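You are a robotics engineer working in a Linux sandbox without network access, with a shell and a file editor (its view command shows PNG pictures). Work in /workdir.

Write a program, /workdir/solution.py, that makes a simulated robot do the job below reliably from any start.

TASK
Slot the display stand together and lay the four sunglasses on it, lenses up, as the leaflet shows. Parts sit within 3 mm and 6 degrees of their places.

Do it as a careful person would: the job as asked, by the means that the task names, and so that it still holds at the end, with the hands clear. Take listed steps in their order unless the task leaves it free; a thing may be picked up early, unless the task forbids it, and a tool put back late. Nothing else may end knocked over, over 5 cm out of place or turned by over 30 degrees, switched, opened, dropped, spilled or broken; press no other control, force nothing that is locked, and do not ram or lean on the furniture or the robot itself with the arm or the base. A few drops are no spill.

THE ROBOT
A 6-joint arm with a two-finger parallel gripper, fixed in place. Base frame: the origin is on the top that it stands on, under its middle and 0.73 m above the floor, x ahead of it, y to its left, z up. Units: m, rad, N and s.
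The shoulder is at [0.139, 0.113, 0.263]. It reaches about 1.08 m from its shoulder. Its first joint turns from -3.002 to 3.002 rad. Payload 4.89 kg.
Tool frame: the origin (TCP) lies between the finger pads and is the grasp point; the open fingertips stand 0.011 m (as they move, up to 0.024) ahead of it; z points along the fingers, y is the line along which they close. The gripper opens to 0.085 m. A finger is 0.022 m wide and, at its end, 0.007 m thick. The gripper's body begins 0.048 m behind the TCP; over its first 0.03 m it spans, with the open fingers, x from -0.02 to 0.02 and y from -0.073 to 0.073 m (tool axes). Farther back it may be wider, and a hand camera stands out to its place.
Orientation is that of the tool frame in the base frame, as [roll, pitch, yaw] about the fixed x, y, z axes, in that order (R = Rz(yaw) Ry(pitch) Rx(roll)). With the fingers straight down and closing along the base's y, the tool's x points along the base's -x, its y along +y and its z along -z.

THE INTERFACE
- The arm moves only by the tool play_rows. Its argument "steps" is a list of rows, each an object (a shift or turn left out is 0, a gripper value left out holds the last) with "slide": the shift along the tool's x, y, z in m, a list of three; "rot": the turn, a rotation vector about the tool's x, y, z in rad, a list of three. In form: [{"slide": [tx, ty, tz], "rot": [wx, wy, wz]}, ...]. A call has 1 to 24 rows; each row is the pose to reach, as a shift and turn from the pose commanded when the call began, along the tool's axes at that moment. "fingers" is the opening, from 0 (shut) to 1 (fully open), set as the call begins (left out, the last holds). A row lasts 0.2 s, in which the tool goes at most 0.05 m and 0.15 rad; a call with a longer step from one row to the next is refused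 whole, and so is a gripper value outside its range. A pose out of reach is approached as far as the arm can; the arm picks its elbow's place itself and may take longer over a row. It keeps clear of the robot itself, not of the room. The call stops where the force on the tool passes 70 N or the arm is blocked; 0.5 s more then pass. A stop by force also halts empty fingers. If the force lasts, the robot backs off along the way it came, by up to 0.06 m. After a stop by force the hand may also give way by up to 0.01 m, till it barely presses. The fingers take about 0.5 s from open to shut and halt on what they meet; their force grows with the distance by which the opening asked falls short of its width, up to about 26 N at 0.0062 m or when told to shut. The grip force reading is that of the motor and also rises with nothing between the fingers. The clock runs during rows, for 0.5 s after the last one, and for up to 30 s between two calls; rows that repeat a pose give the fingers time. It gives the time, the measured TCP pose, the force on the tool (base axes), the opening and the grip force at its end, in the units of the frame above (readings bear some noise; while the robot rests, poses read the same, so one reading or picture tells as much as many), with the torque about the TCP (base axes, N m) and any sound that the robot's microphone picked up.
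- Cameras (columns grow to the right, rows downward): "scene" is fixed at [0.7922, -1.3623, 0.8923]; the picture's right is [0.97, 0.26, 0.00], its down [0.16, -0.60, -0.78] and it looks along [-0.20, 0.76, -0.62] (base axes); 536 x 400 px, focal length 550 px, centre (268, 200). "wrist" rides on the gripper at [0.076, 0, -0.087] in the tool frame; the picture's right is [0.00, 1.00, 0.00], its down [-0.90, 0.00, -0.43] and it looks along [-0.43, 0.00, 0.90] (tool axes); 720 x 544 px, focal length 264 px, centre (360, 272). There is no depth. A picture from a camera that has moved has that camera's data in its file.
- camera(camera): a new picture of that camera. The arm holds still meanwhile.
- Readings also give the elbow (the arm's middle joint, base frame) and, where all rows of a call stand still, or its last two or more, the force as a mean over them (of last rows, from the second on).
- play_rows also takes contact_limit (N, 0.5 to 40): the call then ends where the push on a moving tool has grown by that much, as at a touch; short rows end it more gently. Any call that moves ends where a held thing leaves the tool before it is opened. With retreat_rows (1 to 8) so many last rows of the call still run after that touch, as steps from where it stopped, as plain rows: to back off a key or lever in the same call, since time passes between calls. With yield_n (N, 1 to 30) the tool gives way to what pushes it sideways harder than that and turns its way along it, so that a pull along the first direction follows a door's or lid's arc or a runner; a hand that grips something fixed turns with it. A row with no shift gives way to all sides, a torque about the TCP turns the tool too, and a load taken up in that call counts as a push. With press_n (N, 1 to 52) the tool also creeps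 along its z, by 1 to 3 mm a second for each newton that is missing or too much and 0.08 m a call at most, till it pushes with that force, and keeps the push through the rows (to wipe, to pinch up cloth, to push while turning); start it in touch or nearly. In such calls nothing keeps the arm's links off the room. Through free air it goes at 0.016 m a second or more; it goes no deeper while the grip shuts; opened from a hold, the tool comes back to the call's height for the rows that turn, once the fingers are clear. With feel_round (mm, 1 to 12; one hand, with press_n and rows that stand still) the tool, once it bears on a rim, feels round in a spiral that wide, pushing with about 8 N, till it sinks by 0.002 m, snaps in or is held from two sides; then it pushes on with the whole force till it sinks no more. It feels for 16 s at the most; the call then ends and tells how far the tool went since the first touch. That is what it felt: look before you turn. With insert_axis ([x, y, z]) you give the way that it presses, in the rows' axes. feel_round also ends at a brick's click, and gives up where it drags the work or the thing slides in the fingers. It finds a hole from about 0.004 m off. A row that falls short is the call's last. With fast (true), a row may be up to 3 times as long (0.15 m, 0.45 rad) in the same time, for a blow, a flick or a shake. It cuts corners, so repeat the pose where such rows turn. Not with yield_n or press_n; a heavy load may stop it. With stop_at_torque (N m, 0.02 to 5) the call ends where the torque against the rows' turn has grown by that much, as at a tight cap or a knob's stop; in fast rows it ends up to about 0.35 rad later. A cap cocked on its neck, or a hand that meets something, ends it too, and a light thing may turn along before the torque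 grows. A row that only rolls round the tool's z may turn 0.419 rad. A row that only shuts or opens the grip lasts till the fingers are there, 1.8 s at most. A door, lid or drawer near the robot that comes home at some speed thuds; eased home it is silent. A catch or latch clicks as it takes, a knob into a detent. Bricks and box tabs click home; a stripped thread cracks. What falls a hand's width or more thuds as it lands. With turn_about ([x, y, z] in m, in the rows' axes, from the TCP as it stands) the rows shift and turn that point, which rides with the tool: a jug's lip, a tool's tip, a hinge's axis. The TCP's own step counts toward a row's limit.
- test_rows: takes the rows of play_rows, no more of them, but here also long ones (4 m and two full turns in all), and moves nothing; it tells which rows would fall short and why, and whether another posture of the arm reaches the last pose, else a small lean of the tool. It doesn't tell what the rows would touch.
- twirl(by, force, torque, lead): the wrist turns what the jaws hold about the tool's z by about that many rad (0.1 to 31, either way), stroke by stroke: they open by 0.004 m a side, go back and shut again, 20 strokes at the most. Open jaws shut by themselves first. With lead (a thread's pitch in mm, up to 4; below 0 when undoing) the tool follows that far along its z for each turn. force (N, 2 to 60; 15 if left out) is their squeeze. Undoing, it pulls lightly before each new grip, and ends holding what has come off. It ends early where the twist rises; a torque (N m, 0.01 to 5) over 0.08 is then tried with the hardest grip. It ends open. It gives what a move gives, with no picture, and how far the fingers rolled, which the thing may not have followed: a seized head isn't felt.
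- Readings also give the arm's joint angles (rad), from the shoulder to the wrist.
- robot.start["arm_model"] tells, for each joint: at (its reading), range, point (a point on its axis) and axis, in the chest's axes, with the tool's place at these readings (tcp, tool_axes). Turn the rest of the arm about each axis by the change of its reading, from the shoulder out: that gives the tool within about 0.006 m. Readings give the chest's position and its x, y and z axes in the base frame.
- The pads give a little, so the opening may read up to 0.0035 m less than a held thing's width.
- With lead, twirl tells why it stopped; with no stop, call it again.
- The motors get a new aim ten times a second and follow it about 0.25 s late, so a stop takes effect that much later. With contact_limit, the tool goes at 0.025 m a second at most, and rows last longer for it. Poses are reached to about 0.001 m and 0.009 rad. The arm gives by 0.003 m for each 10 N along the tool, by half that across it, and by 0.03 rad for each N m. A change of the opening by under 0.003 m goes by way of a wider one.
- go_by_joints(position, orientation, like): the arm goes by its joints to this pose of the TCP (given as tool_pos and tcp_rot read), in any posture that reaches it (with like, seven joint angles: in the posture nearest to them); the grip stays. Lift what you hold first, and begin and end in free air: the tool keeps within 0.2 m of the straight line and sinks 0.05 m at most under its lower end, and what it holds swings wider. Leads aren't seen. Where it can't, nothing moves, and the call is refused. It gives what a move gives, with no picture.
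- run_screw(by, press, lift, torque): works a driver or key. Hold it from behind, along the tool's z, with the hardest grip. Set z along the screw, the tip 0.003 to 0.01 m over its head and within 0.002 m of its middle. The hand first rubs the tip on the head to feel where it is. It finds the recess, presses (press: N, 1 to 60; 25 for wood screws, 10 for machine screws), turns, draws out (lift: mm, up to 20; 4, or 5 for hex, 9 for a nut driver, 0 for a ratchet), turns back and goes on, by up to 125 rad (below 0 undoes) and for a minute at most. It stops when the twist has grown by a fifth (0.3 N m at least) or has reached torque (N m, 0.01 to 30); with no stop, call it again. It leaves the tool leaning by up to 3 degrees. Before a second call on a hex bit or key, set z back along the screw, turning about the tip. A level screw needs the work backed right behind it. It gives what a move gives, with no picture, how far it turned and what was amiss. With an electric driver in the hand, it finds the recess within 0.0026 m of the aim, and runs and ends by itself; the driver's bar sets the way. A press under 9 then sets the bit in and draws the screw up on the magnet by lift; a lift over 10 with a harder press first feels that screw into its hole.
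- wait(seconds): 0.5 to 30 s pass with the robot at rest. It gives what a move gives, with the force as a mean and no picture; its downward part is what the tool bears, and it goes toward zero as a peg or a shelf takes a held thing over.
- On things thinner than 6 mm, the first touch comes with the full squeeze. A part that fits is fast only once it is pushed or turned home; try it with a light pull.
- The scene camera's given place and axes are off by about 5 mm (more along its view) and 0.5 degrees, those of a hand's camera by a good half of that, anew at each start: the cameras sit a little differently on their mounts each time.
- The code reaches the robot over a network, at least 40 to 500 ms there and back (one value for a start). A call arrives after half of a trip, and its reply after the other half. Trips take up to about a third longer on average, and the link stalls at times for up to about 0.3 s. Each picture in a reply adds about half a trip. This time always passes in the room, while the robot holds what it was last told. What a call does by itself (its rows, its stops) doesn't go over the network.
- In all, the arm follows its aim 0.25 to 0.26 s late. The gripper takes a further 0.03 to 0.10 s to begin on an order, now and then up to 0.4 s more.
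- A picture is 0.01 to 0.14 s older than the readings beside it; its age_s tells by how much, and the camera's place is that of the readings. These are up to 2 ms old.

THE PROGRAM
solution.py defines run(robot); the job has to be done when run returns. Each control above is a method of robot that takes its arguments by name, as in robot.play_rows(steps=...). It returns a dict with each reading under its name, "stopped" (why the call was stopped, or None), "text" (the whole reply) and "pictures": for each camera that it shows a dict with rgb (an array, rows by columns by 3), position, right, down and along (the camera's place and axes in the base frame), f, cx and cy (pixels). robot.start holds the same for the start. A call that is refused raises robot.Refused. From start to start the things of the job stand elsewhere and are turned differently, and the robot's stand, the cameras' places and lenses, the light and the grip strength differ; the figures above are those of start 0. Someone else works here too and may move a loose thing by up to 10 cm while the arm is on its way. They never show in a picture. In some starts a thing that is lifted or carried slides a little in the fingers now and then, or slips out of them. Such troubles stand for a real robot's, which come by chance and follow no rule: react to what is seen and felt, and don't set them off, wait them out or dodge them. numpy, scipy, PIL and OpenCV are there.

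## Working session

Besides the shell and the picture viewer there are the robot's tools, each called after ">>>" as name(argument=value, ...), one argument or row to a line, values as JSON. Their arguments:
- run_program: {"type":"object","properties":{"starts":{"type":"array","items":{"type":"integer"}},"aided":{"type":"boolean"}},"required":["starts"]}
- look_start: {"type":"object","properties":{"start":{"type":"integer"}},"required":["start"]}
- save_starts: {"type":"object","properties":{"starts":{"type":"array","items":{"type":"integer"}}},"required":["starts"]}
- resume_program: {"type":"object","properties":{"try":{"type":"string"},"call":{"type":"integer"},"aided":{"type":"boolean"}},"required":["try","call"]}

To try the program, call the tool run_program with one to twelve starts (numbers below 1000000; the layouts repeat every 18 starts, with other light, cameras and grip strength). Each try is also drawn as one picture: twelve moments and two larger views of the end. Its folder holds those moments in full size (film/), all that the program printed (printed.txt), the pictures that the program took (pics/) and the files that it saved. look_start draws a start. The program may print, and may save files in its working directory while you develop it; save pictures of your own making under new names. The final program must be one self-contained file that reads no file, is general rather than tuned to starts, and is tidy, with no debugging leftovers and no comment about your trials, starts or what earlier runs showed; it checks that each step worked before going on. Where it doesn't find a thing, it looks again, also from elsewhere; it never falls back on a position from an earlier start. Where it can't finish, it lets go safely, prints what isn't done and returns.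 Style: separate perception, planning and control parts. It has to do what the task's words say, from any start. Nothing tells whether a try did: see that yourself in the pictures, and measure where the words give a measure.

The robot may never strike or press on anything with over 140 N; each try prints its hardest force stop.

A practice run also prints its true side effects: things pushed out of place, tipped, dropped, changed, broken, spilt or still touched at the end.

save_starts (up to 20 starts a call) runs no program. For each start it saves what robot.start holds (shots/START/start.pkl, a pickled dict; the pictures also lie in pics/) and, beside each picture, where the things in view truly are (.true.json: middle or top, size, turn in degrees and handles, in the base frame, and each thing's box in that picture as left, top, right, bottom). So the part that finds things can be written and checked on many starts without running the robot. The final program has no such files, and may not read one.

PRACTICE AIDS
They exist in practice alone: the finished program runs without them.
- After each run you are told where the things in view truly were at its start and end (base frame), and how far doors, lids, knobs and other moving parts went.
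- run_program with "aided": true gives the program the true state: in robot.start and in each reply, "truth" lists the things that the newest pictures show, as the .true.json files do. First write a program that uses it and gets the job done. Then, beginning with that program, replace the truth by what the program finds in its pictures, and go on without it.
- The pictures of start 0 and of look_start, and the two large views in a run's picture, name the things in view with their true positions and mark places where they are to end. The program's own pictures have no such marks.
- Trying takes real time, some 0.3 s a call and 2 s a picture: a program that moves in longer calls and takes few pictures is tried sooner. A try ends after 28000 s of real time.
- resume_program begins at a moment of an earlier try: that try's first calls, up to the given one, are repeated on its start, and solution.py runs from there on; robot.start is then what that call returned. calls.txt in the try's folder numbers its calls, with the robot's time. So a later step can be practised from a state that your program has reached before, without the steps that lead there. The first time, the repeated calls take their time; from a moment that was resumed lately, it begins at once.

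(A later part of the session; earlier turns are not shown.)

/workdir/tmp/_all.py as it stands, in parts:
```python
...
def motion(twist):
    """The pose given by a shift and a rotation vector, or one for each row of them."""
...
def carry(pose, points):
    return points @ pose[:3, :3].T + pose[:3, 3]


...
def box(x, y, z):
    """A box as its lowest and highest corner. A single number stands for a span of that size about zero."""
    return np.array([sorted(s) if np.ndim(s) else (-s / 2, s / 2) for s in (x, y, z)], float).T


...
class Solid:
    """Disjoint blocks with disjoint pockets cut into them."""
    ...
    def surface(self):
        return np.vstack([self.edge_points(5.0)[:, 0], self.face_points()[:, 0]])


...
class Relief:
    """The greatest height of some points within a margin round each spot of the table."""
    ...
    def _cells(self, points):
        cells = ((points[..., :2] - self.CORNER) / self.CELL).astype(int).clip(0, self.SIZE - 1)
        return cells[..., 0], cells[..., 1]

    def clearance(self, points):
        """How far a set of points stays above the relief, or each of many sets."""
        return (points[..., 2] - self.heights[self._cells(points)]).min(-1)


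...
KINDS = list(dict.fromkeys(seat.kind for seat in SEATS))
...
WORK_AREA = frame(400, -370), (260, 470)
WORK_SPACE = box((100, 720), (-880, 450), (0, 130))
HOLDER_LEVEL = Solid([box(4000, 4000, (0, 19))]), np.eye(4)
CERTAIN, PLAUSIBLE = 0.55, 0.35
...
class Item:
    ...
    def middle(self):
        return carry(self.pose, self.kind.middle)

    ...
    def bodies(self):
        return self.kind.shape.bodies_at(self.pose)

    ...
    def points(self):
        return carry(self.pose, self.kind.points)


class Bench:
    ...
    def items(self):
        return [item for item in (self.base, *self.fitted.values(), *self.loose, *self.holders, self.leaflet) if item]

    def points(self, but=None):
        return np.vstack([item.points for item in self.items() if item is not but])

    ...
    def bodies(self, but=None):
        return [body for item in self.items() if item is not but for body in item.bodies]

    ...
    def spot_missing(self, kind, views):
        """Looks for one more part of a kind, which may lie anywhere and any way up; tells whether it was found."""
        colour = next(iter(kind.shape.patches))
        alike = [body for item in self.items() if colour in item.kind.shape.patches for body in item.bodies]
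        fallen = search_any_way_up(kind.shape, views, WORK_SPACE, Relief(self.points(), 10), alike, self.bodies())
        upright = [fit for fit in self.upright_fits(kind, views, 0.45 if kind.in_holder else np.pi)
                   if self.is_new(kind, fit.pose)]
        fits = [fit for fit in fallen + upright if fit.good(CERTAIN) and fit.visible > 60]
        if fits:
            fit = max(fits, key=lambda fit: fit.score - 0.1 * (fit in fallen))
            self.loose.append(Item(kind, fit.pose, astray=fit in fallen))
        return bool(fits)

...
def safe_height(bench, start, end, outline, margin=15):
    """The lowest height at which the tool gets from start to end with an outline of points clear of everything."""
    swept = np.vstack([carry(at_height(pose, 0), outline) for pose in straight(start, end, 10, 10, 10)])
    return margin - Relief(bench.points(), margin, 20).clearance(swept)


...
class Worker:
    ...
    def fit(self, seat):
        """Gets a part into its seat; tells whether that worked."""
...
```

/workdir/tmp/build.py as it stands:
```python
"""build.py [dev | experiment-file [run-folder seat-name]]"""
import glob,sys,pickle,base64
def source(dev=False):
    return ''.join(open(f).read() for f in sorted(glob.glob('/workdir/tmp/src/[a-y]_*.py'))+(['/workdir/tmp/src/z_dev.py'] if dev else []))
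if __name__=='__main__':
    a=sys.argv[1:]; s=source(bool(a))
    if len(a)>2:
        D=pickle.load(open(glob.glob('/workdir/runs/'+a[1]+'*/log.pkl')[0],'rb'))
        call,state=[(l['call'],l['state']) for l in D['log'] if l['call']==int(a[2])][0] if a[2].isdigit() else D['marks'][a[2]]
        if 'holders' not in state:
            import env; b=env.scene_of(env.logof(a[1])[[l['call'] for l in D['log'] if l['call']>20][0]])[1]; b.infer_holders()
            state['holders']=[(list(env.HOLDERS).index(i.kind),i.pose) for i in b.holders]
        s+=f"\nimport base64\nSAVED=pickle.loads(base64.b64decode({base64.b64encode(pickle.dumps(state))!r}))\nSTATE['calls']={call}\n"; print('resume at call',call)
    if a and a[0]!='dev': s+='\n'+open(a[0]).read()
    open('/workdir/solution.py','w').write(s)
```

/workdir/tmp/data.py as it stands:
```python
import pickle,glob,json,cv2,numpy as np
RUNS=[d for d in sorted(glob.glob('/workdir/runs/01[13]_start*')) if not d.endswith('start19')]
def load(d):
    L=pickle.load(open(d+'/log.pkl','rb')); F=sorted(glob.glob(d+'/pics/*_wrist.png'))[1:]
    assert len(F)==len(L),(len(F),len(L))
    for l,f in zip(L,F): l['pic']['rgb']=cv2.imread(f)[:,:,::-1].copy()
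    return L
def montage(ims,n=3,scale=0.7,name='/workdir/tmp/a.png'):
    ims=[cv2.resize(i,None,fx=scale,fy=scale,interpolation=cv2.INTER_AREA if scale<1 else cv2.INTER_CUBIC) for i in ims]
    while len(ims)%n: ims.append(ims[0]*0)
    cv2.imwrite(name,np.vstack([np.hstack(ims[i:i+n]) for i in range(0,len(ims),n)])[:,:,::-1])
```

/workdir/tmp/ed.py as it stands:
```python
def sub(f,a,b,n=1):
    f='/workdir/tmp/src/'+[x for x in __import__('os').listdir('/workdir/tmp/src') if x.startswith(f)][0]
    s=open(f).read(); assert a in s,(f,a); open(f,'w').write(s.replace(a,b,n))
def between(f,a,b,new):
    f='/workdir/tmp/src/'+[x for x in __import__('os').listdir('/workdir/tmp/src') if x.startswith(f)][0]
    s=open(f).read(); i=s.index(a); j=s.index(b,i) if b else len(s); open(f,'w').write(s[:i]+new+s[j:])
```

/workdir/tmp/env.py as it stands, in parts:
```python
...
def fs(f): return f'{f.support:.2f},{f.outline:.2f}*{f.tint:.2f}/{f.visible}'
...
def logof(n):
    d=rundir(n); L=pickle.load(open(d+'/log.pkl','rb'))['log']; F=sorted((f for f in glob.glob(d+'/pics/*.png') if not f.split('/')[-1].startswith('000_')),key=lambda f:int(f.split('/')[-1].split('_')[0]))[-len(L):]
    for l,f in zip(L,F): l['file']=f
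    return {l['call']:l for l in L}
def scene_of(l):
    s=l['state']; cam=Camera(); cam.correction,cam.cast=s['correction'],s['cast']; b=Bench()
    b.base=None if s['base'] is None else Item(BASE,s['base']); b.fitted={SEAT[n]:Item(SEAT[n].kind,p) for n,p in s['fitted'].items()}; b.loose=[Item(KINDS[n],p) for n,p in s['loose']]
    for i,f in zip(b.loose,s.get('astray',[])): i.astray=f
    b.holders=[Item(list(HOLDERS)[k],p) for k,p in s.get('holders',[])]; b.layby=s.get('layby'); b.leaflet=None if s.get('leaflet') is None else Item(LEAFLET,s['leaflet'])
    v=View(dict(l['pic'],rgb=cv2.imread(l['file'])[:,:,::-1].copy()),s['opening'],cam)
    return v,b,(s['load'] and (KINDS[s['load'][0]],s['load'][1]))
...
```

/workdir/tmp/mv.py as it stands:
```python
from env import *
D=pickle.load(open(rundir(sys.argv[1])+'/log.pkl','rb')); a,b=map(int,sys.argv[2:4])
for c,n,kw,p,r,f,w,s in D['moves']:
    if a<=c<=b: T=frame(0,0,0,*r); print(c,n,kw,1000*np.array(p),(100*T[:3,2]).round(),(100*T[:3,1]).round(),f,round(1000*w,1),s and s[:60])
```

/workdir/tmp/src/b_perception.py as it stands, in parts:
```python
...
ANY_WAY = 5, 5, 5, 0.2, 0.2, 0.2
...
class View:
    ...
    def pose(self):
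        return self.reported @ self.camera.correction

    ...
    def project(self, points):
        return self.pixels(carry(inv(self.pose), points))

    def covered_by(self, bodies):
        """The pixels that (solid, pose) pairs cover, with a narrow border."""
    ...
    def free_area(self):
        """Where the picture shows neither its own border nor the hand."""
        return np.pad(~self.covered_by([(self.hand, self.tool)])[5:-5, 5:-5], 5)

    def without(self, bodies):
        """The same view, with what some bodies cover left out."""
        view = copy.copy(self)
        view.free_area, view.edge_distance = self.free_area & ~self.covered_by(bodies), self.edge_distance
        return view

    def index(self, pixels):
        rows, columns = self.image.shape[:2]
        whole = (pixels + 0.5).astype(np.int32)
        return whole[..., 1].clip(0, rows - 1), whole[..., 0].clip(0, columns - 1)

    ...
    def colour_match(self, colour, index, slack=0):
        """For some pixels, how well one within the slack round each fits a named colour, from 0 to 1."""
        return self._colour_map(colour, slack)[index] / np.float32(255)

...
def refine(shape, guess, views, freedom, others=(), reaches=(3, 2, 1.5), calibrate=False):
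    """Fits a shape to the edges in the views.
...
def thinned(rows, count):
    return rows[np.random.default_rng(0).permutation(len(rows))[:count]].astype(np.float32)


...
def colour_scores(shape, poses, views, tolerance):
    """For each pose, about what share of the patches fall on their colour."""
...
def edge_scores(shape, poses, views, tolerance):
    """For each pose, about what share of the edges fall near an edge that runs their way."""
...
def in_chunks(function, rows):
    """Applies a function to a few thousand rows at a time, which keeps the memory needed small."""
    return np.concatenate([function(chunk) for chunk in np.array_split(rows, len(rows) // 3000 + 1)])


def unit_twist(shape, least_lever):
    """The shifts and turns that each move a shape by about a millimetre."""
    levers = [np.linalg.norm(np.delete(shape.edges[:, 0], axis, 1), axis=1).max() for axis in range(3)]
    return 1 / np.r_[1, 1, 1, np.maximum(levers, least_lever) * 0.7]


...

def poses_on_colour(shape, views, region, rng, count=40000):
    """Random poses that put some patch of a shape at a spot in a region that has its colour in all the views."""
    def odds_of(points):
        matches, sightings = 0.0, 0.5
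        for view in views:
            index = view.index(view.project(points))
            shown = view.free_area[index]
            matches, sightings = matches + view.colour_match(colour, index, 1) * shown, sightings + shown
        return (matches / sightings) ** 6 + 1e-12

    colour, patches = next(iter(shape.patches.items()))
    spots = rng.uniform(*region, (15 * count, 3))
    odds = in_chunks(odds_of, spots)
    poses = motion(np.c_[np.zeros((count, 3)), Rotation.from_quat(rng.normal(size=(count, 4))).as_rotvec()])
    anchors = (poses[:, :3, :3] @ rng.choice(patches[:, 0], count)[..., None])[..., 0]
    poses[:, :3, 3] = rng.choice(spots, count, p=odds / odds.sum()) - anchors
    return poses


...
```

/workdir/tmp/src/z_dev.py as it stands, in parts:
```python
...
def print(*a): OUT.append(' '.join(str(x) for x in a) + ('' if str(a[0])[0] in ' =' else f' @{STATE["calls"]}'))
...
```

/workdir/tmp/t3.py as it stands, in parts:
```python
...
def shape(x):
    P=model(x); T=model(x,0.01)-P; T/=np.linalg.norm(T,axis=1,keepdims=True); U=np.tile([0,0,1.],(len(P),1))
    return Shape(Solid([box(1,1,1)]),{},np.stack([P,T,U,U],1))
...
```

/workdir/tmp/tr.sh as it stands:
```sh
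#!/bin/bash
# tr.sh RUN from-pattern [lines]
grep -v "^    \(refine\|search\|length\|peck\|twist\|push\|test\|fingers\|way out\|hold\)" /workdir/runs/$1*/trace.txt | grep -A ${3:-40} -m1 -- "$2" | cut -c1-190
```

```bash
cd /workdir/tmp; ./tr.sh 052_start88 "DROP.*rail" 75; 
```

```text
  DROP 152 rail [ 419.4 -480.2  149.3] in stand [-14.7 -34.  149.3]
rail of step 3: the rail slipped out of the fingers @154
    anyway ['0.90,0.89*0.97/554', '0.87,0.86*0.96/550', '0.87,0.86*0.95/550'] [ 412.7 -471.9   71.4]
  examine 165 True [ 413.5 -472.1   71.1] [ 17.4 -75.4  63.3] [-98.5 -13.   11.5]
    layby [649.5 102.9   0.   -0.    0.   -0. ]
    grasp False 28 [64. 22. -0.] [   0. -100.    0.] cost 0.17 room 18.8 at [ 413.5 -472.1   71.1] tilt 0.7
  laid 183 [ -34.8   -0.4    3.  1531.6  410.4  410.4] tool [20.8 30.5 70.1] [   0.1   -0.1 -100. ]
  examine 188 True [614.3 101.7   3. ] [-86.9 -49.5   0. ] [ 49.5 -86.9  -0. ]
    grasp False 6 [64.  0. 13.] [   0.    0. -100.] cost 0.1 room 20.0 at [614.3 101.7   3. ] tilt 1.57
  laid 205 [-120.     0.    14.    -0.    -0.  3141.6] tool [-185.1   -0.1   72.9] [   0.5   -0.  -100. ]
  examine 209 True [529.7 102.3  13.5] [100.   -0.2   0. ] [ -0.  -0. 100.]
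    grasp True 6 [ 0.  0. 20.] [   0.    0. -100.] cost 0.0 room 20.0 at [529.7 102.3  13.5] tilt 0.0
  placed rail of step 3 True [ 0.6 -0.1 -0.  -9.5 -0.  -3.3]
== rail of step 4 call 233 clock 559.6 cpu 79
    grasp True 6 [ 0.  0. 20.] [   0.    0. -100.] cost 0.0 room 2.0 at [ 329.2 -761.3   17.5] tilt 0.01
rail of step 4: the rail does not go in @299
  placed rail of step 4 True [  0.5   0.   -0.  -10.1  -0.   -0.7]
== board of step 1 call 322 clock 721.4 cpu 85
    grasp True 50 [76.  0. 16.] [   0.    0. -100.] cost 0.0 room 7.0 at [ 527.8 -581.3   15. ] tilt 0.0
  placed board of step 1 True [-0.2  0.2 -0.   2.3  0.   2.3]
== board of step 2 call 347 clock 776.2 cpu 89
    grasp True 50 [76.  0. 16.] [   0.    0. -100.] cost 0.0 room 6.7 at [ 342.2 -581.1   14.9] tilt 0.0
  placed board of step 2 True [-0.3  0.1  0.   1.4  0.   0.5]
== board of step 3 call 373 clock 833.4 cpu 92
    grasp True 50 [76.  0. 16.] [   0.    0. -100.] cost 0.0 room 16.2 at [ 341.7 -661.4   14.8] tilt 0.0
  placed board of step 3 True [-0.3  0.1  0.  -2.5 -0.   1.8]
== board of step 4 call 398 clock 887.5 cpu 96
    grasp True 50 [76.  0. 16.] [   0.    0. -100.] cost 0.0 room 7.0 at [ 527.8 -661.4   15. ] tilt 0.0
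  DROP 409 board [ 475.6 -609.1  150.5] in stand [  39.1 -163.4  150.5]
board of step 4: the board slipped out of the fingers @411
    anyway ['0.77,0.75*0.97/730', '0.74,0.70*0.98/569', '0.71,0.66*0.98/801'] [ 608.9 -362.    72.1]
    grasp True 50 [76.  0. 16.] [   0.    0. -100.] cost 0.0 room -0.8 at [ 452.6 -590.6   15. ] tilt 0.01
board of step 4: the fingers missed the board @430
    anyway ['0.68,0.63*1.00/849', '0.68,0.63*1.00/855', '0.68,0.63*1.00/855'] [ 669.3 -190.1   33.4]
    grasp True 50 [76.  0. 16.] [   0.    0. -100.] cost 0.0 room -0.4 at [ 439.1 -575.4   15. ] tilt 0.0
board of step 4: the fingers missed the board @449
    anyway ['0.96,0.96*1.00/495', '0.96,0.96*1.00/495', '0.96,0.96*1.00/495'] [ 406.2 -572.1   17.8]
  examine 464 True [ 406.3 -572.    17.5] [ 72.7 -68.3  -7.5] [ -0.3  10.6 -99.4]
    grasp False 50 [ 30.   0. -19.] [  0.   0. 100.] cost 0.19 room 4.7 at [ 406.3 -572.    17.5] tilt 0.11
  laid 481 [  -35.      0.      3.     -0.  -3141.6    -0. ] tool [-65.   -0.6  68. ] [   0.2   -0.  -100. ]
  examine 485 True [614.6 102.5   3. ] [-100.    -0.1   -0. ] [ -0.   0. 100.]
    grasp True 50 [76.  0. 16.] [   0.    0. -100.] cost 0.0 room 20.0 at [614.6 102.5   3. ] tilt 0.0
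  placed board of step 4 False [ -0.4  -0.6   3.9 144.5  -9.9   8.6]
board of step 4: does not sit right yet @566
  placed board of step 4 False [ -0.6  -1.3   3.7 141.1  -9.5  -3.8]
board of step 4: does not sit right yet @576
  placed board of step 4 False [ -0.5  -1.    3.8 143.   -6.3  -6.8]
board of step 4: does not sit right yet @586
  placed board of step 4 False [ -0.6  -0.7   3.2 130.3 -11.2  -1.3]
board of step 4: does not sit right yet @596
  placed board of step 4 False [ -0.6  -1.4   3.6 127.9  -8.4  -7.3]
board of step 4: does not sit right yet @606
  placed board of step 4 False [ -0.3  -0.7   3.3 131.7  -6.  -11.9]
board of step 4: does not sit right yet @616
== first post call 616 clock 1418.9 cpu 194
    grasp True 14 [ 0.  0. 62.] [   0.   -0. -100.] cost 0.0 room 33.8 at [ 489.3 -123.6   79.3] tilt 0.0
  placed first post True [-0.7  1.2 -0.   2.2 -0.5 -3.5]
== second post call 646 clock 1479.6 cpu 198
    grasp True 14 [ 0.  0. 62.] [   0.   -0. -100.] cost 0.0 room 41.8 at [489.1 -67.6  79.3] tilt 0.0
  DROP 656 post [ 311.8 -486.7  220.2] in stand [-123.   -38.9  220.2]
second post: the post slipped out of the fingers @658
    anyway ['0.78,0.68*0.95/428', '0.73,0.68*0.95/413', '0.73,0.68*0.95/414'] [ 261.6 -439.8   21.3]
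  examine 673 True [ 258.4 -436.9   20.7] [-21.3  -0.7  97.7] [-72.8  66.9 -15.4]
  examine 680 True [ 259.4 -437.9   20.5] [ 19.    0.1 -98.2] [ 72.6 -67.3  14. ]
    grasp False 14 [-16.   0. -41.] [ 87.   0. -50.] cost 0.35 room 3.0 at [ 259.4 -437.9   20.5] tilt 0.4
  laid 695 [  -35.      0.     72.5    -0.      0.  -2094.4] tool [-8.1 48.1 72.8] [-43.6 -75.3 -49.2]
  examine 700 True [614.1 103.8  67.7] [52.4 85.2 -0. ] [  -0.   -0. -100.]
  examine 708 True [614.2 102.9  67.7] [53.  84.8 -0. ] [  -0.   -0. -100.]
    grasp False 14 [22.  0. 34.] [-97.   0.  26.] cost 0.27 room 20.0 at [614.2 102.9  67.7] tilt 1.31
  laid 729 [ -24.2    2.4    6.8 1926.9 -516.3 1926.9] tool [-5.  -8.9 76.5] [ 22.1 -12.8 -96.7]
  examine 733 True [629.7 102.7   6.8] [  -0.    0. -100.] [ 86.4 -50.3  -0. ]
    grasp True 14 [ 0.  0. 62.] [ -0.  46. -89.] cost 0.0 room 20.0 at [629.7 102.7   6.8] tilt 1.57
  placed second post True [-0.   0.2  0.  -0.5 -0.5  1.1]
== sign call 773 clock 1754.5 cpu 226
    grasp True 4 [ 0.  0. 42.] [   0.    0. -100.] cost 0.0 room 20.0 at [333.7 -58.6  53.7] tilt 0.02
  placed sign True [-0.4 -0.1 -0.   0.3 -0.  -2. ]
```

```bash
cd /workdir/tmp; cat raw.py | head -12; python3 - <<'E'
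from env import *
for r,c0 in (('052_start84',53),('052_start85',29),('052_start88',411),('052_start88',299),('052_start88',485),('052_start86',419),('052_start87',577),('052_start89',515)):
    print(r,[c for c in logof(r) if c>c0][:7])
E
```

```text
"""raw.py RUN call[:x0,y0,w] ... -> raw pictures (or crops) in a.png"""
from env import *
tiles=[]
for a in sys.argv[1:]:
    if '_' in a: L=logof(a); continue
    c,*k=a.split(':'); im=cv2.imread(L[int(c)]['file'])[:,:,::-1]
    if k: x,y,w=map(int,k[0].split(',')); im=im[y:y+w*3//4,x:x+w]
    tiles.append(cv2.resize(im,(560,420),interpolation=cv2.INTER_CUBIC))
montage(tiles,min(len(tiles),3 if len(tiles)>4 else 2),1.0 if len(tiles)<5 else 0.85)
052_start84 [56, 58, 60, 62, 64, 67, 69]
052_start85 [32, 34, 36, 38, 40, 43, 45]
052_start88 [414, 416, 418, 420, 423, 426, 433]
052_start88 [302, 304, 306, 308, 311, 322, 325]
052_start88 [495, 564, 566, 574, 576, 584, 586]
052_start86 [422, 424, 426, 428, 430, 432, 435]
052_start87 [580, 582, 584, 586, 588, 590, 594]
052_start89 [518, 520, 522, 524, 526, 530, 542]
```

```bash
cd /workdir/tmp; python3 raw.py 052_start84 56 052_start85 32 052_start86 430 052_start87 588 052_start89 524 052_start88 414
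```

```text
(no output)
```

View /workdir/tmp/a.png

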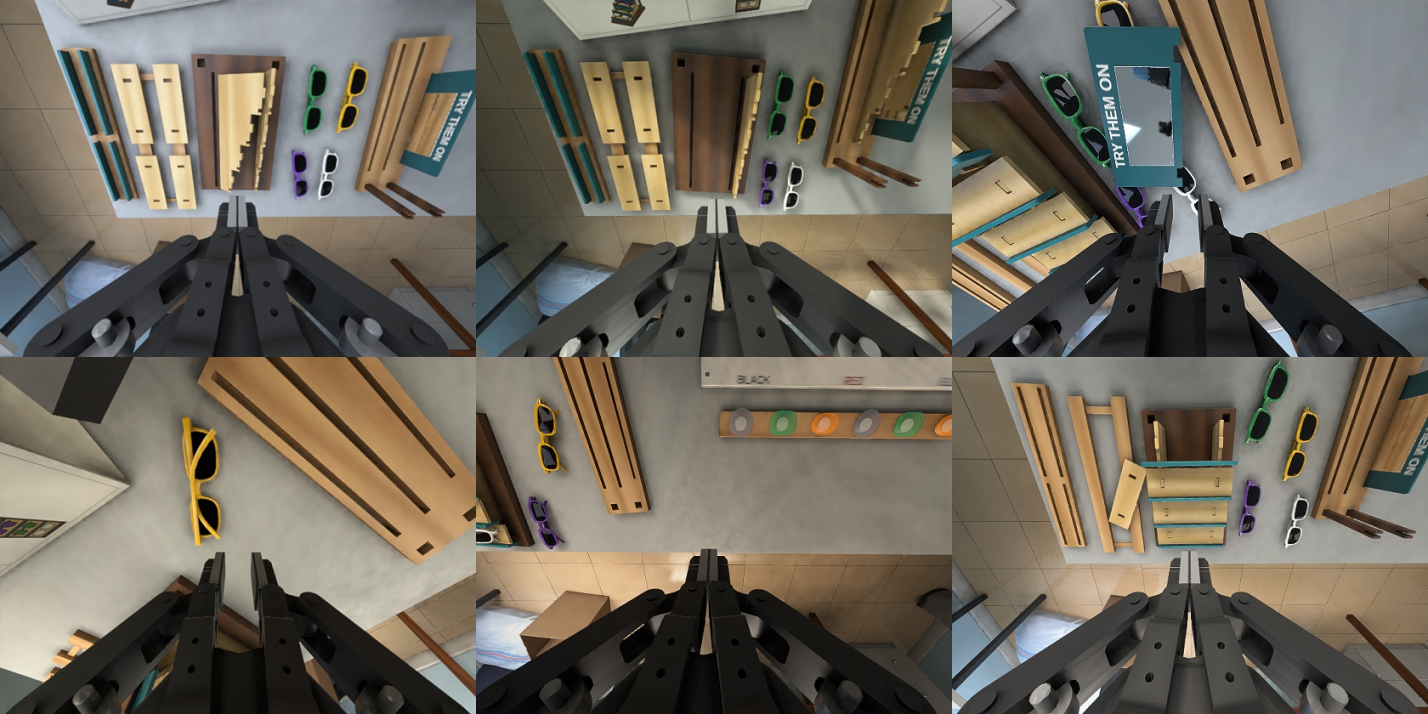

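```bash
cd /workdir/tmp; cat > bm.py <<'E'
"""benchmark of spot_missing on every first look after a slip"""
from env import *
import re,surveys
def cases(pats):
    for d in sorted(sum((glob.glob(f'/workdir/runs/{p}*') for p in pats),[])):
        try: T=open(d+'/trace.txt').read(); L=logof(d.split('/')[-1])
        except Exception: continue
        for name,c in re.findall(r': the (.*) slipped out of the fingers @(\d+)',T):
            C=[k for k in L if k>int(c)][:4]
            if not C: continue
            C=C[:4 if L[C[0]]['state'].get('layby') is not None else 3]
            yield d.split('/')[-1],int(c),KINDS[name],[L[k] for k in C]
if __name__=='__main__':
  for run,c,kind,ls in cases(sys.argv[1].split(',')):
    if len(sys.argv)>2 and not any(w in kind.name for w in sys.argv[2].split(',')): continue
    V=[scene_of(l)[0] for l in ls]; b=scene_of(ls[-1])[1]
    T=[1000*np.array(t['centre']) for l in ls for t in l['truth'] or [] if surveys.NAMES.get(t['name'],t['name'])==kind.name]
    T=[t for t in T if all(np.linalg.norm(t-i.pose[:3,3])>17 for i in b.items() if i.kind is kind)]
    import _all; got={}; orig=search_any_way_up
    def spy(*a,**k): got['f']=orig(*a,**k); return got['f']
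    _all.search_any_way_up=spy; t0=time.time(); ok=b.spot_missing(kind,V)
    p=b.loose[-1].pose[:3,3] if ok else None
    print(run,c,kind.name,'found' if ok else 'NONE',ok and b.loose[-1].astray,p,'err',round(np.linalg.norm(p-T[0]),1) if ok and T else None,[fs(f) for f in got['f'][:2]],f'{time.time()-t0:.0f}s',flush=True)
E
cat > /tmp/p.py <<'E'
import sys; sys.path.insert(0,'/workdir/tmp')
from ed import *
sub('a','''    def clearance(self, points):
        """How far a set of points stays above the relief, or each of many sets."""
        return (points[..., 2] - self.heights[self._cells(points)]).min(-1)
''','''    def clearances(self, points):
        return points[..., 2] - self.heights[self._cells(points)]

    def carries(self, points, slack):
        """For each of many sets of points, whether those that touch the relief lie all round their middle."""
        angles = np.arange(8) * np.pi / 4
        reach = (points - points.mean(1, keepdims=True))[..., :2] @ np.float32([np.cos(angles), np.sin(angles)])
        touching = self.clearances(points) < slack
        return ((reach > -slack) & touching[..., None]).any(1).all(1) & (points[..., 2].min(1) > -slack)
''')
sub('d','Relief(bench.points(), margin, 20).clearance(swept)','Relief(bench.points(), margin, 20).clearances(swept).min()')
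between('b','    def without(self','    def index(','''    def limited_to(self, region, but):
        """The same view, showing only a region, and there not what some bodies cover."""
        view, table = copy.copy(self), Solid([np.minimum(region, (np.inf, np.inf, 20))])
        view.free_area = self.free_area & self.covered_by([(table, np.eye(4))]) & ~self.covered_by(but)
        view.edge_distance = self.edge_distance
        return view

''')
between('b','def poses_on_colour(',None,'''def poses_on_colour(shape, views, region, rng, count=60000):
    """Random poses that put some patch of a shape at a spot in a region that has its colour in all the views.

    Every other one lies squarely on one of its faces.
    """
    def odds_of(points):
        matches, sightings = 0.0, 0.5
        for view in views:
            index = view.index(view.project(points))
            shown = view.free_area[index]
            matches, sightings = matches + view.colour_match(colour, index, 1) * shown, sightings + shown
        return (matches / sightings) ** 6 + 1e-12

    colour, patches = next(iter(shape.patches.items()))
    spots = rng.uniform(*region, (10 * count, 3))
    odds = in_chunks(odds_of, spots)
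    angles = rng.uniform(-1, 1, (count, 3)) * np.pi
    angles[:, 1] = np.arcsin(angles[:, 1] / np.pi)
    angles[::2, :2] = np.round(angles[::2, :2] / (np.pi / 2)) * np.pi / 2
    poses = motion(np.c_[np.zeros((count, 3)), Rotation.from_euler('xyz', angles).as_rotvec()])
    anchors = (poses[:, :3, :3] @ rng.choice(patches[:, 0], count)[..., None])[..., 0]
    poses[:, :3, 3] = rng.choice(spots, count, p=odds / odds.sum()) - anchors
    return poses


def varied_best(poses, scores, count, alike):
    """The best poses, of which only so many may lie alike."""
    poses = poses[np.argsort(-scores)]
    cells = np.round(np.c_[poses[:, :3, 3] / 40, abs(poses[:, 2, :3]) * 1.5, abs(poses[:, 0, :3]) * 1.5])
    cells = np.unique(cells, axis=0, return_inverse=True)[1].ravel()
    return poses[np.tril(cells[:, None] == cells).sum(1) <= alike][:count]


def search_any_way_up(shape, views, region, relief, alike, others):
    """Fits of a shape that rests anyhow on a relief in a region, the best first. Alike are bodies of the same colour.

    The best of many random poses are varied again and again, each time by less.
    """
    def first_scores(chunk):
        placed = outline @ chunk[:, :3, :3].transpose(0, 2, 1) + chunk[:, None, :3, 3]
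        return colour_scores(shape, chunk, masked, tolerance) * relief.carries(placed, tolerance + 3)

    rng, masked = np.random.default_rng(0), [view.limited_to(region, alike) for view in views]
    poses = poses_on_colour(shape, masked, region, rng)
    outline = thinned(np.vstack([carry(place, solid.surface()) for solid, place in shape.bodies]), 120)
    for tolerance in 14 * 0.7 ** np.arange(8):
        scores = in_chunks(first_scores, poses)
        keep = np.argsort(-scores)[:4000]
        scores = scores[keep] * np.sqrt(edge_scores(shape, poses[keep], masked, tolerance))
        best = varied_best(poses[keep], scores, 240, 12)
        twists = 0.4 * tolerance * unit_twist(shape, 12) * rng.normal(size=(40 * len(best), 6))
        poses = np.vstack([best, np.repeat(best, 40, 0) @ motion(twists)])
    fits = [refine(shape, pose, views, ANY_WAY, others) for pose in varied_best(best, -np.arange(len(best)), 12, 1)]
    return sorted(fits, key=lambda fit: -fit.score)
''')
sub('c','''        fallen = search_any_way_up(kind.shape, views, WORK_SPACE, Relief(self.points(), 10), alike, self.bodies())
''','''        points = self.points()
        region = box((100, points[:, 0].max() + 45), (points[:, 1].min() - 45, 450), (0, 130))
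        fallen = search_any_way_up(kind.shape, views, region, Relief(points, 10), alike, self.bodies())
''')
sub('c','WORK_SPACE = box((100, 720), (-880, 450), (0, 130))\n','')
E
python3 /tmp/p.py; python3 -c "import env"; (python3 bm.py 052 > o1.txt 2>&1 &  python3 bm.py 034,046,047 > o2.txt 2>&1; wait); cat o1.txt o2.txt
```

```text
052_start84 53 cheek found True [ 411.9  -438.63   51.18] err 1.3 ['0.87,0.87*0.96/986', '0.63,0.63*0.99/520'] 13s
052_start85 29 cheek found True [ 432.58 -367.26   71.15] err 0.6 ['0.97,0.96*0.99/1170', '0.57,0.56*0.99/762'] 12s
052_start86 137 rail found True [ 359.47 -730.62   15.11] err 0.8 ['0.94,0.94*0.96/393', '0.93,0.92*0.96/392'] 7s
052_start86 262 board found False [ 356.28 -575.84   15.  ] err None ['0.94,0.94*0.99/626', '0.93,0.93*0.99/626'] 23s
052_start86 419 sign found True [ 380.14 -215.57   24.2 ] err 0.5 ['0.93,0.92*0.98/1033', '0.92,0.92*0.98/1032'] 9s
052_start87 278 board found False [ 285.28 -584.29   15.  ] err 0.8 ['0.96,0.96*0.98/667', '0.95,0.95*0.98/655'] 23s
052_start87 324 post found True [ 300.17 -345.52   90.55] err 0.7 ['0.94,0.92*0.92/463', '0.94,0.92*0.92/464'] 7s
052_start87 453 sign found False [312.73 -46.19  54.  ] err 1.4 ['0.95,0.94*0.87/383', '0.64,0.60*0.63/229'] 8s
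052_start87 577 yellow sunglasses found True [ 231.68 -219.97   24.37] err None ['0.97,0.97*0.77/141', '0.96,0.96*0.77/147'] 12s
052_start88 57 cheek found False [316.02 -96.31  57.  ] err 0.3 ['0.95,0.93*0.98/447', '0.95,0.93*0.98/447'] 11s
052_start88 154 rail found True [ 412.68 -471.87   71.47] err 0.6 ['0.90,0.89*0.97/557', '0.90,0.89*0.97/555'] 6s
052_start88 411 board found True [ 453.2  -590.91   16.02] err 0.2 ['0.92,0.92*1.00/602', '0.92,0.92*1.00/603'] 22s
052_start88 658 post found True [ 242.49 -422.12   17.68] err 0.9 ['0.93,0.87*0.94/345', '0.92,0.86*0.94/345'] 6s
052_start88 908 green sunglasses found True [ 292.99 -268.77    0.05] err 13.0 ['0.98,0.98*0.94/365', '0.78,0.77*0.77/366'] 11s
052_start89 169 rail found True [ 386.03 -577.99   32.59] err 3.6 ['0.79,0.76*0.75/441', '0.78,0.75*0.73/502'] 6s
052_start89 352 post found True [583.56 -48.2   18.12] err 0.5 ['0.97,0.96*0.98/416', '0.97,0.96*0.98/416'] 6s
052_start89 425 sign NONE False None err None ['0.57,0.55*0.86/655', '0.53,0.51*0.88/630'] 7s
052_start89 515 green sunglasses found True [ 460.94 -385.11   98.92] err 12.7 ['0.85,0.85*0.65/352', '0.91,0.91*0.56/352'] 11s
034_start47 73 rail found False [ 391.44 -671.13   18.  ] err 0.6 ['0.86,0.85*0.82/458', '0.71,0.68*0.75/439'] 7s
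034_start55 357 white sunglasses found True [ 557.89 -379.83   44.64] err 18.4 ['0.93,0.93*0.50/229', '0.93,0.93*0.50/228'] 11s
034_start56 134 rail found True [ 452.   -353.96   78.83] err 1.2 ['0.83,0.82*0.98/609', '0.83,0.82*0.98/609'] 7s
034_start57 22 cheek found False [ 323.02 -102.69   57.  ] err 0.3 ['0.79,0.79*0.95/665', '0.76,0.75*0.99/637'] 13s
034_start59 126 rail found True [ 449.54 -453.58   89.13] err 0.7 ['0.83,0.81*0.97/600', '0.82,0.80*0.97/600'] 7s
034_start59 142 rail found False [ 370.   -768.27   18.  ] err 0.3 ['0.84,0.83*0.95/602', '0.84,0.82*0.95/602'] 7s
046_start70 313 post found True [ 339.53 -718.22   13.55] err 393.7 ['0.74,0.71*0.77/341', '0.71,0.69*0.77/331'] 6s
046_start71 23 cheek found False [ 341.22 -133.48   57.  ] err 0.5 ['0.51,0.48*0.99/973', '0.51,0.46*0.99/924'] 11s
047_start72 148 rail found True [ 479.36 -393.26   84.94] err 1.0 ['0.90,0.90*0.97/593', '0.90,0.89*0.97/600'] 7s
047_start72 342 rail found True [531.68  35.58   2.42] err 0.9 ['0.94,0.91*0.95/420', '0.94,0.91*0.95/421'] 9s
047_start74 561 yellow sunglasses found True [541.56 239.87   0.1 ] err None ['1.00,1.00*0.73/266', '1.00,1.00*0.73/266'] 13s
047_start78 165 rail found False [ 420.18 -757.17   18.  ] err 0.8 ['0.95,0.95*0.95/258', '0.86,0.84*0.96/296'] 6s
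047_start78 232 board found True [ 245.33 -578.25   15.14] err None ['0.89,0.87*1.00/618', '0.88,0.87*1.00/619'] 23s
```

```bash
cd /workdir/tmp; ./tr.sh 052_start89 "DROP.*sign" 10;  ./tr.sh 052_start89 "DROP.*rail" 8; ./tr.sh 052_start87 "DROP.*post" 18; grep -v "^    \(refine\|search\|length\)" ../runs/052_start88/trace.txt | grep -A72 "== rail of step 4" | cut -c1-120 | awk 'NR<12 || NR>28'
```

```text
  DROP 423 sign [ 343.7 -304.1  225.2] in stand [-137.2  113.4  225.2]
sign: the sign slipped out of the fingers @425
    anyway ['0.58,0.55*0.89/546', '0.59,0.55*0.89/584', '0.58,0.56*0.88/663'] [ 317.8 -298.4  102.6]
  examine 438 True [ 325.2 -303.4   95.8] [-34.1  64.4 -68.5] [ 34.8 -59.1 -72.8]
  examine 442 True [ 322.6 -299.8   98.6] [ 32.7 -63.5  70. ] [-38.6  58.7  71.2]
    grasp True 4 [ 0.  0. 42.] [-46.   0. -89.] cost 0.0 room 52.2 at [ 322.6 -299.8   98.6] tilt 0.3
  placed sign True [ 0.2 -0.2 -0.  -1.9 -0.  -3.3]
== board of step 1 call 470 clock 1033.9 cpu 114
  placed board of step 1 True [0.  0.7 0.  1.7 0.  9.6]
== board of step 2 call 473 clock 1040.1 cpu 115
  placed board of step 2 True [-0.   0.6  0.  -0.2 -0.   9.6]
  DROP 167 rail [ 387.9 -573.5  149.7] in stand [ -66.5 -150.1  149.7]
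    ! 168 ['heard: thud']
rail of step 4: the rail slipped out of the fingers @169
    anyway ['0.92,0.91*0.95/511', '0.92,0.91*0.95/511', '0.92,0.91*0.95/511'] [ 387.9 -575.4   32.3]
  examine 180 True [ 388.1 -575.4   31.5] [ 56.7 -82.4  -0. ] [ -0.  -0. 100.]
    grasp True 6 [ 0.  0. 20.] [   0.    0. -100.] cost 0.0 room 10.1 at [ 388.1 -575.4   31.5] tilt 0.0
  placed rail of step 4 True [ 0.2 -0.  -0.  -6.4 -0.   9.1]
== board of step 1 call 208 clock 471.6 cpu 61
    grasp True 50 [76.  0. 16.] [   0.    0. -100.] cost 0.0 room 7.1 at [ 547.9 -592.    15.1] tilt 0.0
  DROP 322 post [ 301.9 -343.4  211.1] in stand [-126.8   89.5  211.1]
    ! 323 ['heard: thud']
first post: the post slipped out of the fingers @324
    anyway ['0.75,0.73*0.74/341', '0.75,0.73*0.74/339', '0.71,0.67*0.79/299'] [ 359.4 -116.6   20.6]
    grasp True 14 [ 0.  0. 62.] [   0.   -0. -100.] cost 0.0 room 2.4 at [ 300.5 -352.4   79.3] tilt 0.0
first post: the post does not meet the stand where it should @347
first post: the post does not meet the stand where it should @362
    layby [599.5 141.8  -0.    0.   -0.   -0.6]
  laid 380 [-120.    -0.    72.5    0.    -0.  1570.8] tool [-113.5   -1.7  163. ] [  -0.2    0.4 -100. ]
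  examine 385 True [481.6 142.   77.3] [   2.6 -100.     0. ] [ -0.   0. 100.]
    grasp True 14 [ 0.  0. 62.] [   0.   -0. -100.] cost 0.0 room 20.0 at [481.6 142.   77.3] tilt 0.0
  placed first post True [-0.2  0.4 -0.  -0.7  0.6 -2.5]
== second post call 411 clock 992.6 cpu 113
    grasp True 14 [ 0.  0. 62.] [   0.   -0. -100.] cost 0.0 room 41.8 at [467.4 -30.4  79.3] tilt 0.01
  placed second post True [-0.1  0.7  0.  -1.4 -0.1  1. ]
== sign call 440 clock 1053.5 cpu 116
    grasp True 4 [ 0.  0. 42.] [-12.   0. -99.] cost 0.0 room 20.0 at [312.2 -42.3  53.7] tilt 0.12
  DROP 451 sign [311.4 -40.6  83.9] in stand [-125.1  392.5   83.9]
sign: the sign slipped out of the fingers @453
== rail of step 4 call 233 clock 559.6 cpu 79
    grasp True 6 [ 0.  0. 20.] [   0.    0. -100.] cost 0.0 room 2.0 at [ 329.2 -761.3   17.5] tilt 0.01
    fingers 0 6.0 [ 0.3  0.8 -0.1]
    peck 248 1 [ 12.7  -9.6  15.2  -2.  -25.1  -3.3] [ 1.  -0.4  0.5]
    hold [-0.8 -0.2 -1.1  0.4 -2.1 -0.7]
    peck 251 1 [  0.   -0.2   5.1  -2.  -25.1  -3.3] [-0.6  0.2 -0.6]
    peck 253 1 [  0.4   0.3   6.   -2.  -25.1  -1.3] [-1.2  0.3  0.3]
    peck 255 1 [ -0.7   0.6   5.1  -1.9 -25.1   6.7] [-0.2 -0.4  0.7]
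    peck 257 1 [ -0.3  -0.2   5.   -1.9 -25.1   6.7] [0.2 0.4 1.4]
    peck 259 1 [  1.1  -0.4   5.1  -2.  -23.1  -7.3] [0.  0.3 0.9]
    peck 261 1 [  0.3  -0.9   5.   -1.9 -23.1   6.7] [-0.4 -0.7 -0.2]
    peck 297 1 [ -0.4   0.6   6.7 -18.  -23.   -6.4] [-0.9 -0.7 -0.1]
    peck 299 1 [ -0.1   0.8   8.4 -12.8 -26.1  10.6] [-1.7 -0.8 -0.1]
rail of step 4: the rail does not go in @299
    peck 314 1 [ 12.6  -9.7  19.5  -3.9 -26.2  -0.9] [-0.5 -0.2  0.5]
    hold [-0.7 -0.2  2.5  0.4 -2.2 -0. ]
    peck 317 0 [ -0.3   0.1   2.7  -4.1 -26.2  -1.5] [-0.2 -0.4  0.8]
    peck 318 1 [ 0.8  0.2  0.5 -0.8 -6.2  0.6] [0.1 0.5 0.5]
    fingers 16.0 15.9 [-0.4  0.4  0. ]
  placed rail of step 4 True [  0.5   0.   -0.  -10.1  -0.   -0.7]
== board of step 1 call 322 clock 721.4 cpu 85
    grasp True 50 [76.  0. 16.] [   0.    0. -100.] cost 0.0 room 7.0 at [ 527.8 -581.3   15. ] tilt 0.0
    fingers 0 50.2 [-0.1 -0.3 -1.2]
    peck 339 1 [ 0.1  0.4  5.4  2.1 -0.4 -3.8] [ 0.2 -0.4 -0.1]
    fingers 60.2 60.1 [-0.6  0.2  0. ]
    push 344 0 [64.8  0.2 29.5 -1.6  5.  -0.8] [-0.3  0.   0.7]
  placed board of step 1 True [-0.2  0.2 -0.   2.3  0.   2.3]
== board of step 2 call 347 clock 776.2 cpu 89
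    grasp True 50 [76.  0. 16.] [   0.    0. -100.] cost 0.0 room 6.7 at [ 342.2 -581.1   14.9] tilt 0.0
    fingers 0 50.1 [ 0.4 -1.   1.9]
    peck 365 1 [ 0.   0.   5.8  1.6  1.2 -1.7] [-0.3  0.6 -0.2]
    fingers 60.1 60.2 [-0.3  0.   0.9]
    push 370 0 [64.4 -0.1 29.3 -1.6  1.  -3.9] [-0.2 -0.8  0. ]
  placed board of step 2 True [-0.3  0.1  0.   1.4  0.   0.5]
== board of step 3 call 373 clock 833.4 cpu 92
    grasp True 50 [76.  0. 16.] [   0.    0. -100.] cost 0.0 room 16.2 at [ 341.7 -661.4   14.8] tilt 0.0
    fingers 0 49.8 [-0.1 -0.5  0.5]
    peck 390 1 [ 0.2 -0.4  5.4 -2.1  0.1 -0.3] [ 0.2 -0.7 -0.3]
    fingers 60 60.0 [-0.1 -0.1  0.6]
    push 395 0 [64.6  0.  29.9 -1.6 -4.  -2.6] [ 0.1  0.7 -0.3]
  placed board of step 3 True [-0.3  0.1  0.  -2.5 -0.   1.8]
== board of step 4 call 398 clock 887.5 cpu 96
    grasp True 50 [76.  0. 16.] [   0.    0. -100.] cost 0.0 room 7.0 at [ 527.8 -661.4   15. ] tilt 0.0
    fingers 0 50.3 [-0.1 -0.3 -0.3]
  DROP 409 board [ 475.6 -609.1  150.5] in stand [  39.1 -163.4  150.5]
board of step 4: the board slipped out of the fingers @411
    anyway ['0.77,0.75*0.97/730', '0.74,0.70*0.98/569', '0.71,0.66*0.98/801'] [ 608.9 -362.    72.1]
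    grasp True 50 [76.  0. 16.] [   0.    0. -100.] cost 0.0 room -0.8 at [ 452.6 -590.6   15. ] tilt 0.01
    fingers 0 0.0 [-0.1 -0.5  0.2]
    fingers 61 61.8 [0.1 0.9 1.4]
board of step 4: the fingers missed the board @430
    anyway ['0.68,0.63*1.00/849', '0.68,0.63*1.00/855', '0.68,0.63*1.00/855'] [ 669.3 -190.1   33.4]
    grasp True 50 [76.  0. 16.] [   0.    0. -100.] cost 0.0 room -0.4 at [ 439.1 -575.4   15. ] tilt 0.0
    fingers 0 0.0 [-0.6 -0.2 10. ]
    fingers 61 61.5 [-0.4  0.8 -0.2]
board of step 4: the fingers missed the board @449
```

```bash
cd /workdir/tmp; python3 raw.py 052_start88 225:200,60,400 245:160,100,400 322:160,60,400 495:160,100,400 564:160,60,400 052_start89 428
```

```text
Traceback (most recent call last):
  File "/workdir/tmp/raw.py", line 6, in <module>
    c,*k=a.split(':'); im=cv2.imread(L[int(c)]['file'])[:,:,::-1]
                                     ~^^^^^^^^
KeyError: 225
```

```bash
cd /workdir/tmp; sed -i 's/im=cv2.imread(L\[int(c)\]/im=cv2.imread(L[min(k for k in L if k>=int(c))]/' raw.py; python3 raw.py 052_start88 230:160,40,400 244:160,100,400 321:160,40,400 495:160,100,400 564:160,40,400 052_start89 428:100,0,560
```

```text
(no output)
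```

View /workdir/tmp/a.png

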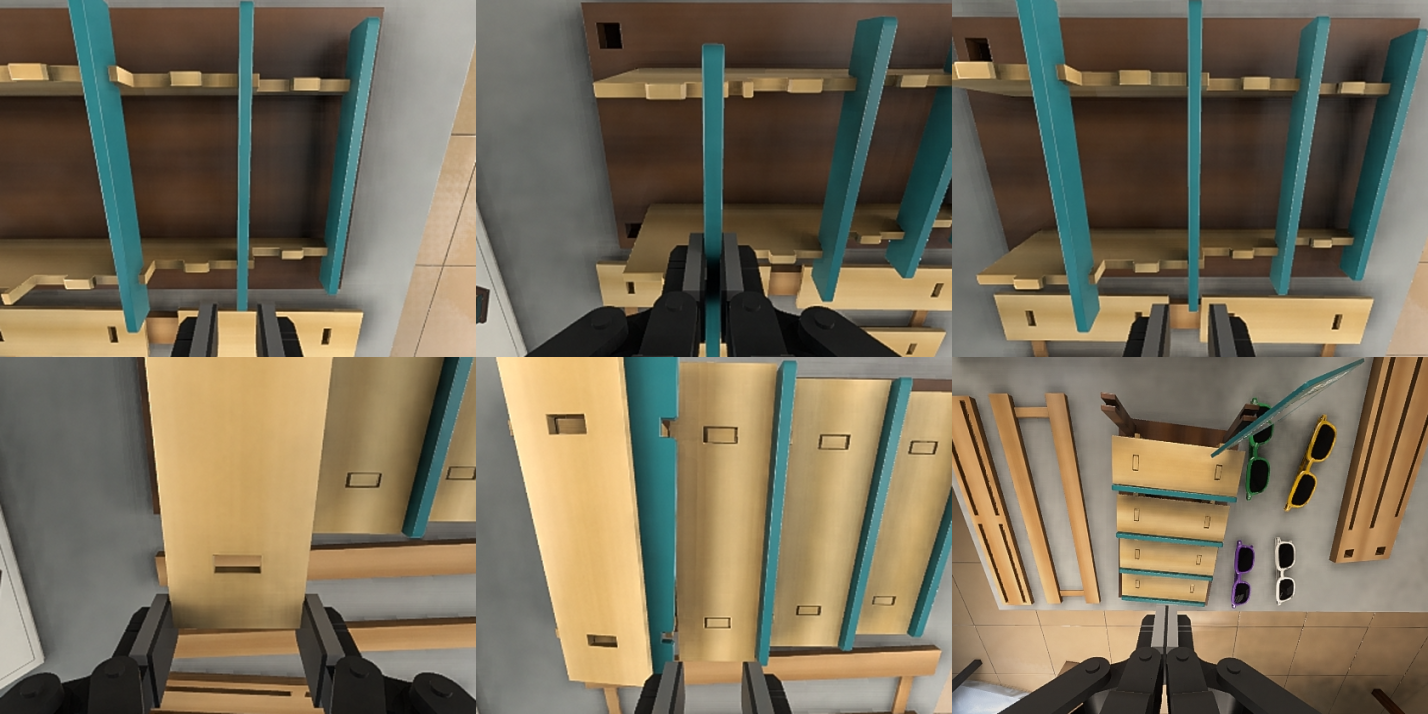

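```bash
cd /workdir/tmp; python3 raw.py 052_start88 371:160,40,400 385:160,100,400 396:160,40,400 414:250,60,240 433:250,60,240 452:250,60,240; python3 mv.py 052_start88 386 396;  python3 mv.py 052_start88 424 431; python3 mv.py 052_start88 443 450; python3 - <<'E'
from env import *
L=logof('052_start88')
for c in L:
    if 320<c<500: print(c,[np.round(1000*np.array(t['centre'])).tolist() for t in L[c]['truth'] if 'rail' in t['name'] and t['centre'][2]>.085],end='; ')
E
```

```text
387 2 {'yield_n': 30} [ 412.3 -540.7  134.5] [  -0.   -0. -100.] [100.   3.  -0.] [-0.5, -0.8, -0.8] 49.8 None
388 2 {'yield_n': 30} [ 412.7 -541.6  134.3] [  -0.   -0. -100.] [100.   3.  -0.] [0.1, 0.2, -0.4] 49.8 None
389 24 {'yield_n': 30, 'contact_limit': 1.2} [ 412.1 -541.4  116.3] [  -0.   -0. -100.] [100.   3.  -0.] [0.4, 0.4, -0.1] 49.8 None
390 18 {'yield_n': 30, 'contact_limit': 1.2} [ 411.7 -541.5  105.7] [  -0.   -0. -100.] [100.   3.  -0.] [0.2, -0.7, -0.3] 49.8 stopped in row 16: the force on the tool changed by as much 
391 2 {'fingers': 0.7058823529411765} [ 411.7 -541.5  105.6] [  -0.   -0. -100.] [100.   3.  -0.] [-0.1, -0.1, 0.6] 60.0 None
392 5 {} [ 411.7 -541.   130.8] [  -0.   -0. -100.] [100.   3.  -0.] [-0.8, 0.1, 0.0] 60.0 None
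393 2 {'fingers': 0.2823529411764706} [ 412.1 -559.1  134.5] [  -0.   -0. -100.] [100.   2.  -0.] [0.0, -0.4, -0.6] 24.0 None
394 5 {} [ 411.7 -558.5  115.2] [  -0.   -0. -100.] [100.   2.  -0.] [-0.3, -0.2, 0.8] 24.0 None
395 24 {'yield_n': 30, 'contact_limit': 2} [ 411.7 -529.3  114.9] [  -0.   -0. -100.] [100.   2.  -0.] [0.1, 0.7, -0.3] 24.0 None
396 6 {} [ 411.8 -532.2  160.1] [  -0.   -0. -100.] [100.   2.  -0.] [0.2, -0.2, -0.4] 24.0 None
425 6 {'fingers': 0.7176470588235294} [ 521.3 -622.9   75.3] [   1.    1. -100.] [41. 91.  1.] [-0.6, -0.3, -0.4] 60.8 None
427 11 {'contact_limit': 4} [ 521.7 -622.    31. ] [   1.    1. -100.] [41. 91.  1.] [0.2, -0.6, 1.7] 60.8 None
428 2 {'fingers': 0.0} [ 521.1 -622.1   29.7] [  -0.    2. -100.] [41. 91.  1.] [-0.1, -0.5, 0.2] 0.0 None
429 2 {'fingers': 0.7176470588235294} [ 521.2 -621.9   30.8] [   0.    1. -100.] [41. 91.  1.] [0.1, 0.9, 1.4] 61.8 None
430 7 {} [ 521.7 -622.8   75.2] [   0.    1. -100.] [41. 91.  1.] [0.1, -0.3, 0.0] 61.8 None
431 6 {} [ 521.7 -622.5  114.6] [  -0.    1. -100.] [41. 91.  1.] [0.1, 0.0, 0.1] 61.8 None
444 6 {'fingers': 0.7176470588235294} [ 489.7 -631.8   74.4] [  -0.    0. -100.] [75. 66. -0.] [1.0, -0.8, 0.0] 61.8 None
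446 11 {'contact_limit': 4} [ 490.5 -631.7   30.3] [  -0.   -0. -100.] [74. 67. -0.] [0.3, -0.5, 0.0] 61.8 None
447 2 {'fingers': 0.0} [ 491.1 -633.1   35.8] [   0.   -0. -100.] [74. 67.  0.] [-0.6, -0.2, 10.0] 0.0 None
448 2 {'fingers': 0.7176470588235294} [ 491.3 -633.    36. ] [   0.   -1. -100.] [74. 67. -0.] [-0.4, 0.8, -0.2] 61.5 None
449 7 {} [ 490.3 -631.3   73.6] [  -0.    0. -100.] [74. 67.  0.] [-0.2, 0.1, 0.4] 61.5 None
450 6 {} [ 490.1 -631.2  113.1] [  -0.    0. -100.] [74. 67.  0.] [-0.9, 1.3, 0.0] 61.5 None
322 [[377.0, -447.0, 104.0]]; 325 [[377.0, -447.0, 104.0]]; 328 [[377.0, -447.0, 104.0]]; 335 [[377.0, -447.0, 104.0]]; 347 [[377.0, -447.0, 104.0]]; 351 [[377.0, -447.0, 104.0]]; 354 [[377.0, -447.0, 104.0]]; 361 [[377.0, -447.0, 104.0]]; 373 [[377.0, -447.0, 104.0]]; 376 [[377.0, -447.0, 104.0]]; 379 [[377.0, -447.0, 104.0]]; 386 [[377.0, -447.0, 104.0]]; 398 [[376.0, -447.0, 104.0]]; 401 [[376.0, -447.0, 104.0]]; 404 [[376.0, -447.0, 104.0]]; 414 [[376.0, -447.0, 104.0]]; 416 [[376.0, -447.0, 104.0]]; 418 [[376.0, -447.0, 104.0]]; 420 [[376.0, -447.0, 104.0]]; 423 [[376.0, -447.0, 104.0]]; 426 [[376.0, -447.0, 104.0]]; 433 [[376.0, -447.0, 104.0]]; 435 [[376.0, -447.0, 104.0]]; 437 [[376.0, -447.0, 104.0]]; 439 [[376.0, -447.0, 104.0]]; 442 [[376.0, -447.0, 104.0]]; 445 [[376.0, -447.0, 104.0]]; 453 [[376.0, -447.0, 104.0]]; 455 [[376.0, -447.0, 104.0]]; 457 [[376.0, -447.0, 104.0]]; 459 [[376.0, -447.0, 104.0]]; 462 [[376.0, -447.0, 104.0]]; 464 [[376.0, -447.0, 104.0]]; 483 [[375.0, -446.0, 108.0]]; 485 [[375.0, -446.0, 108.0]]; 495 [[375.0, -446.0, 108.0]]; 
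```

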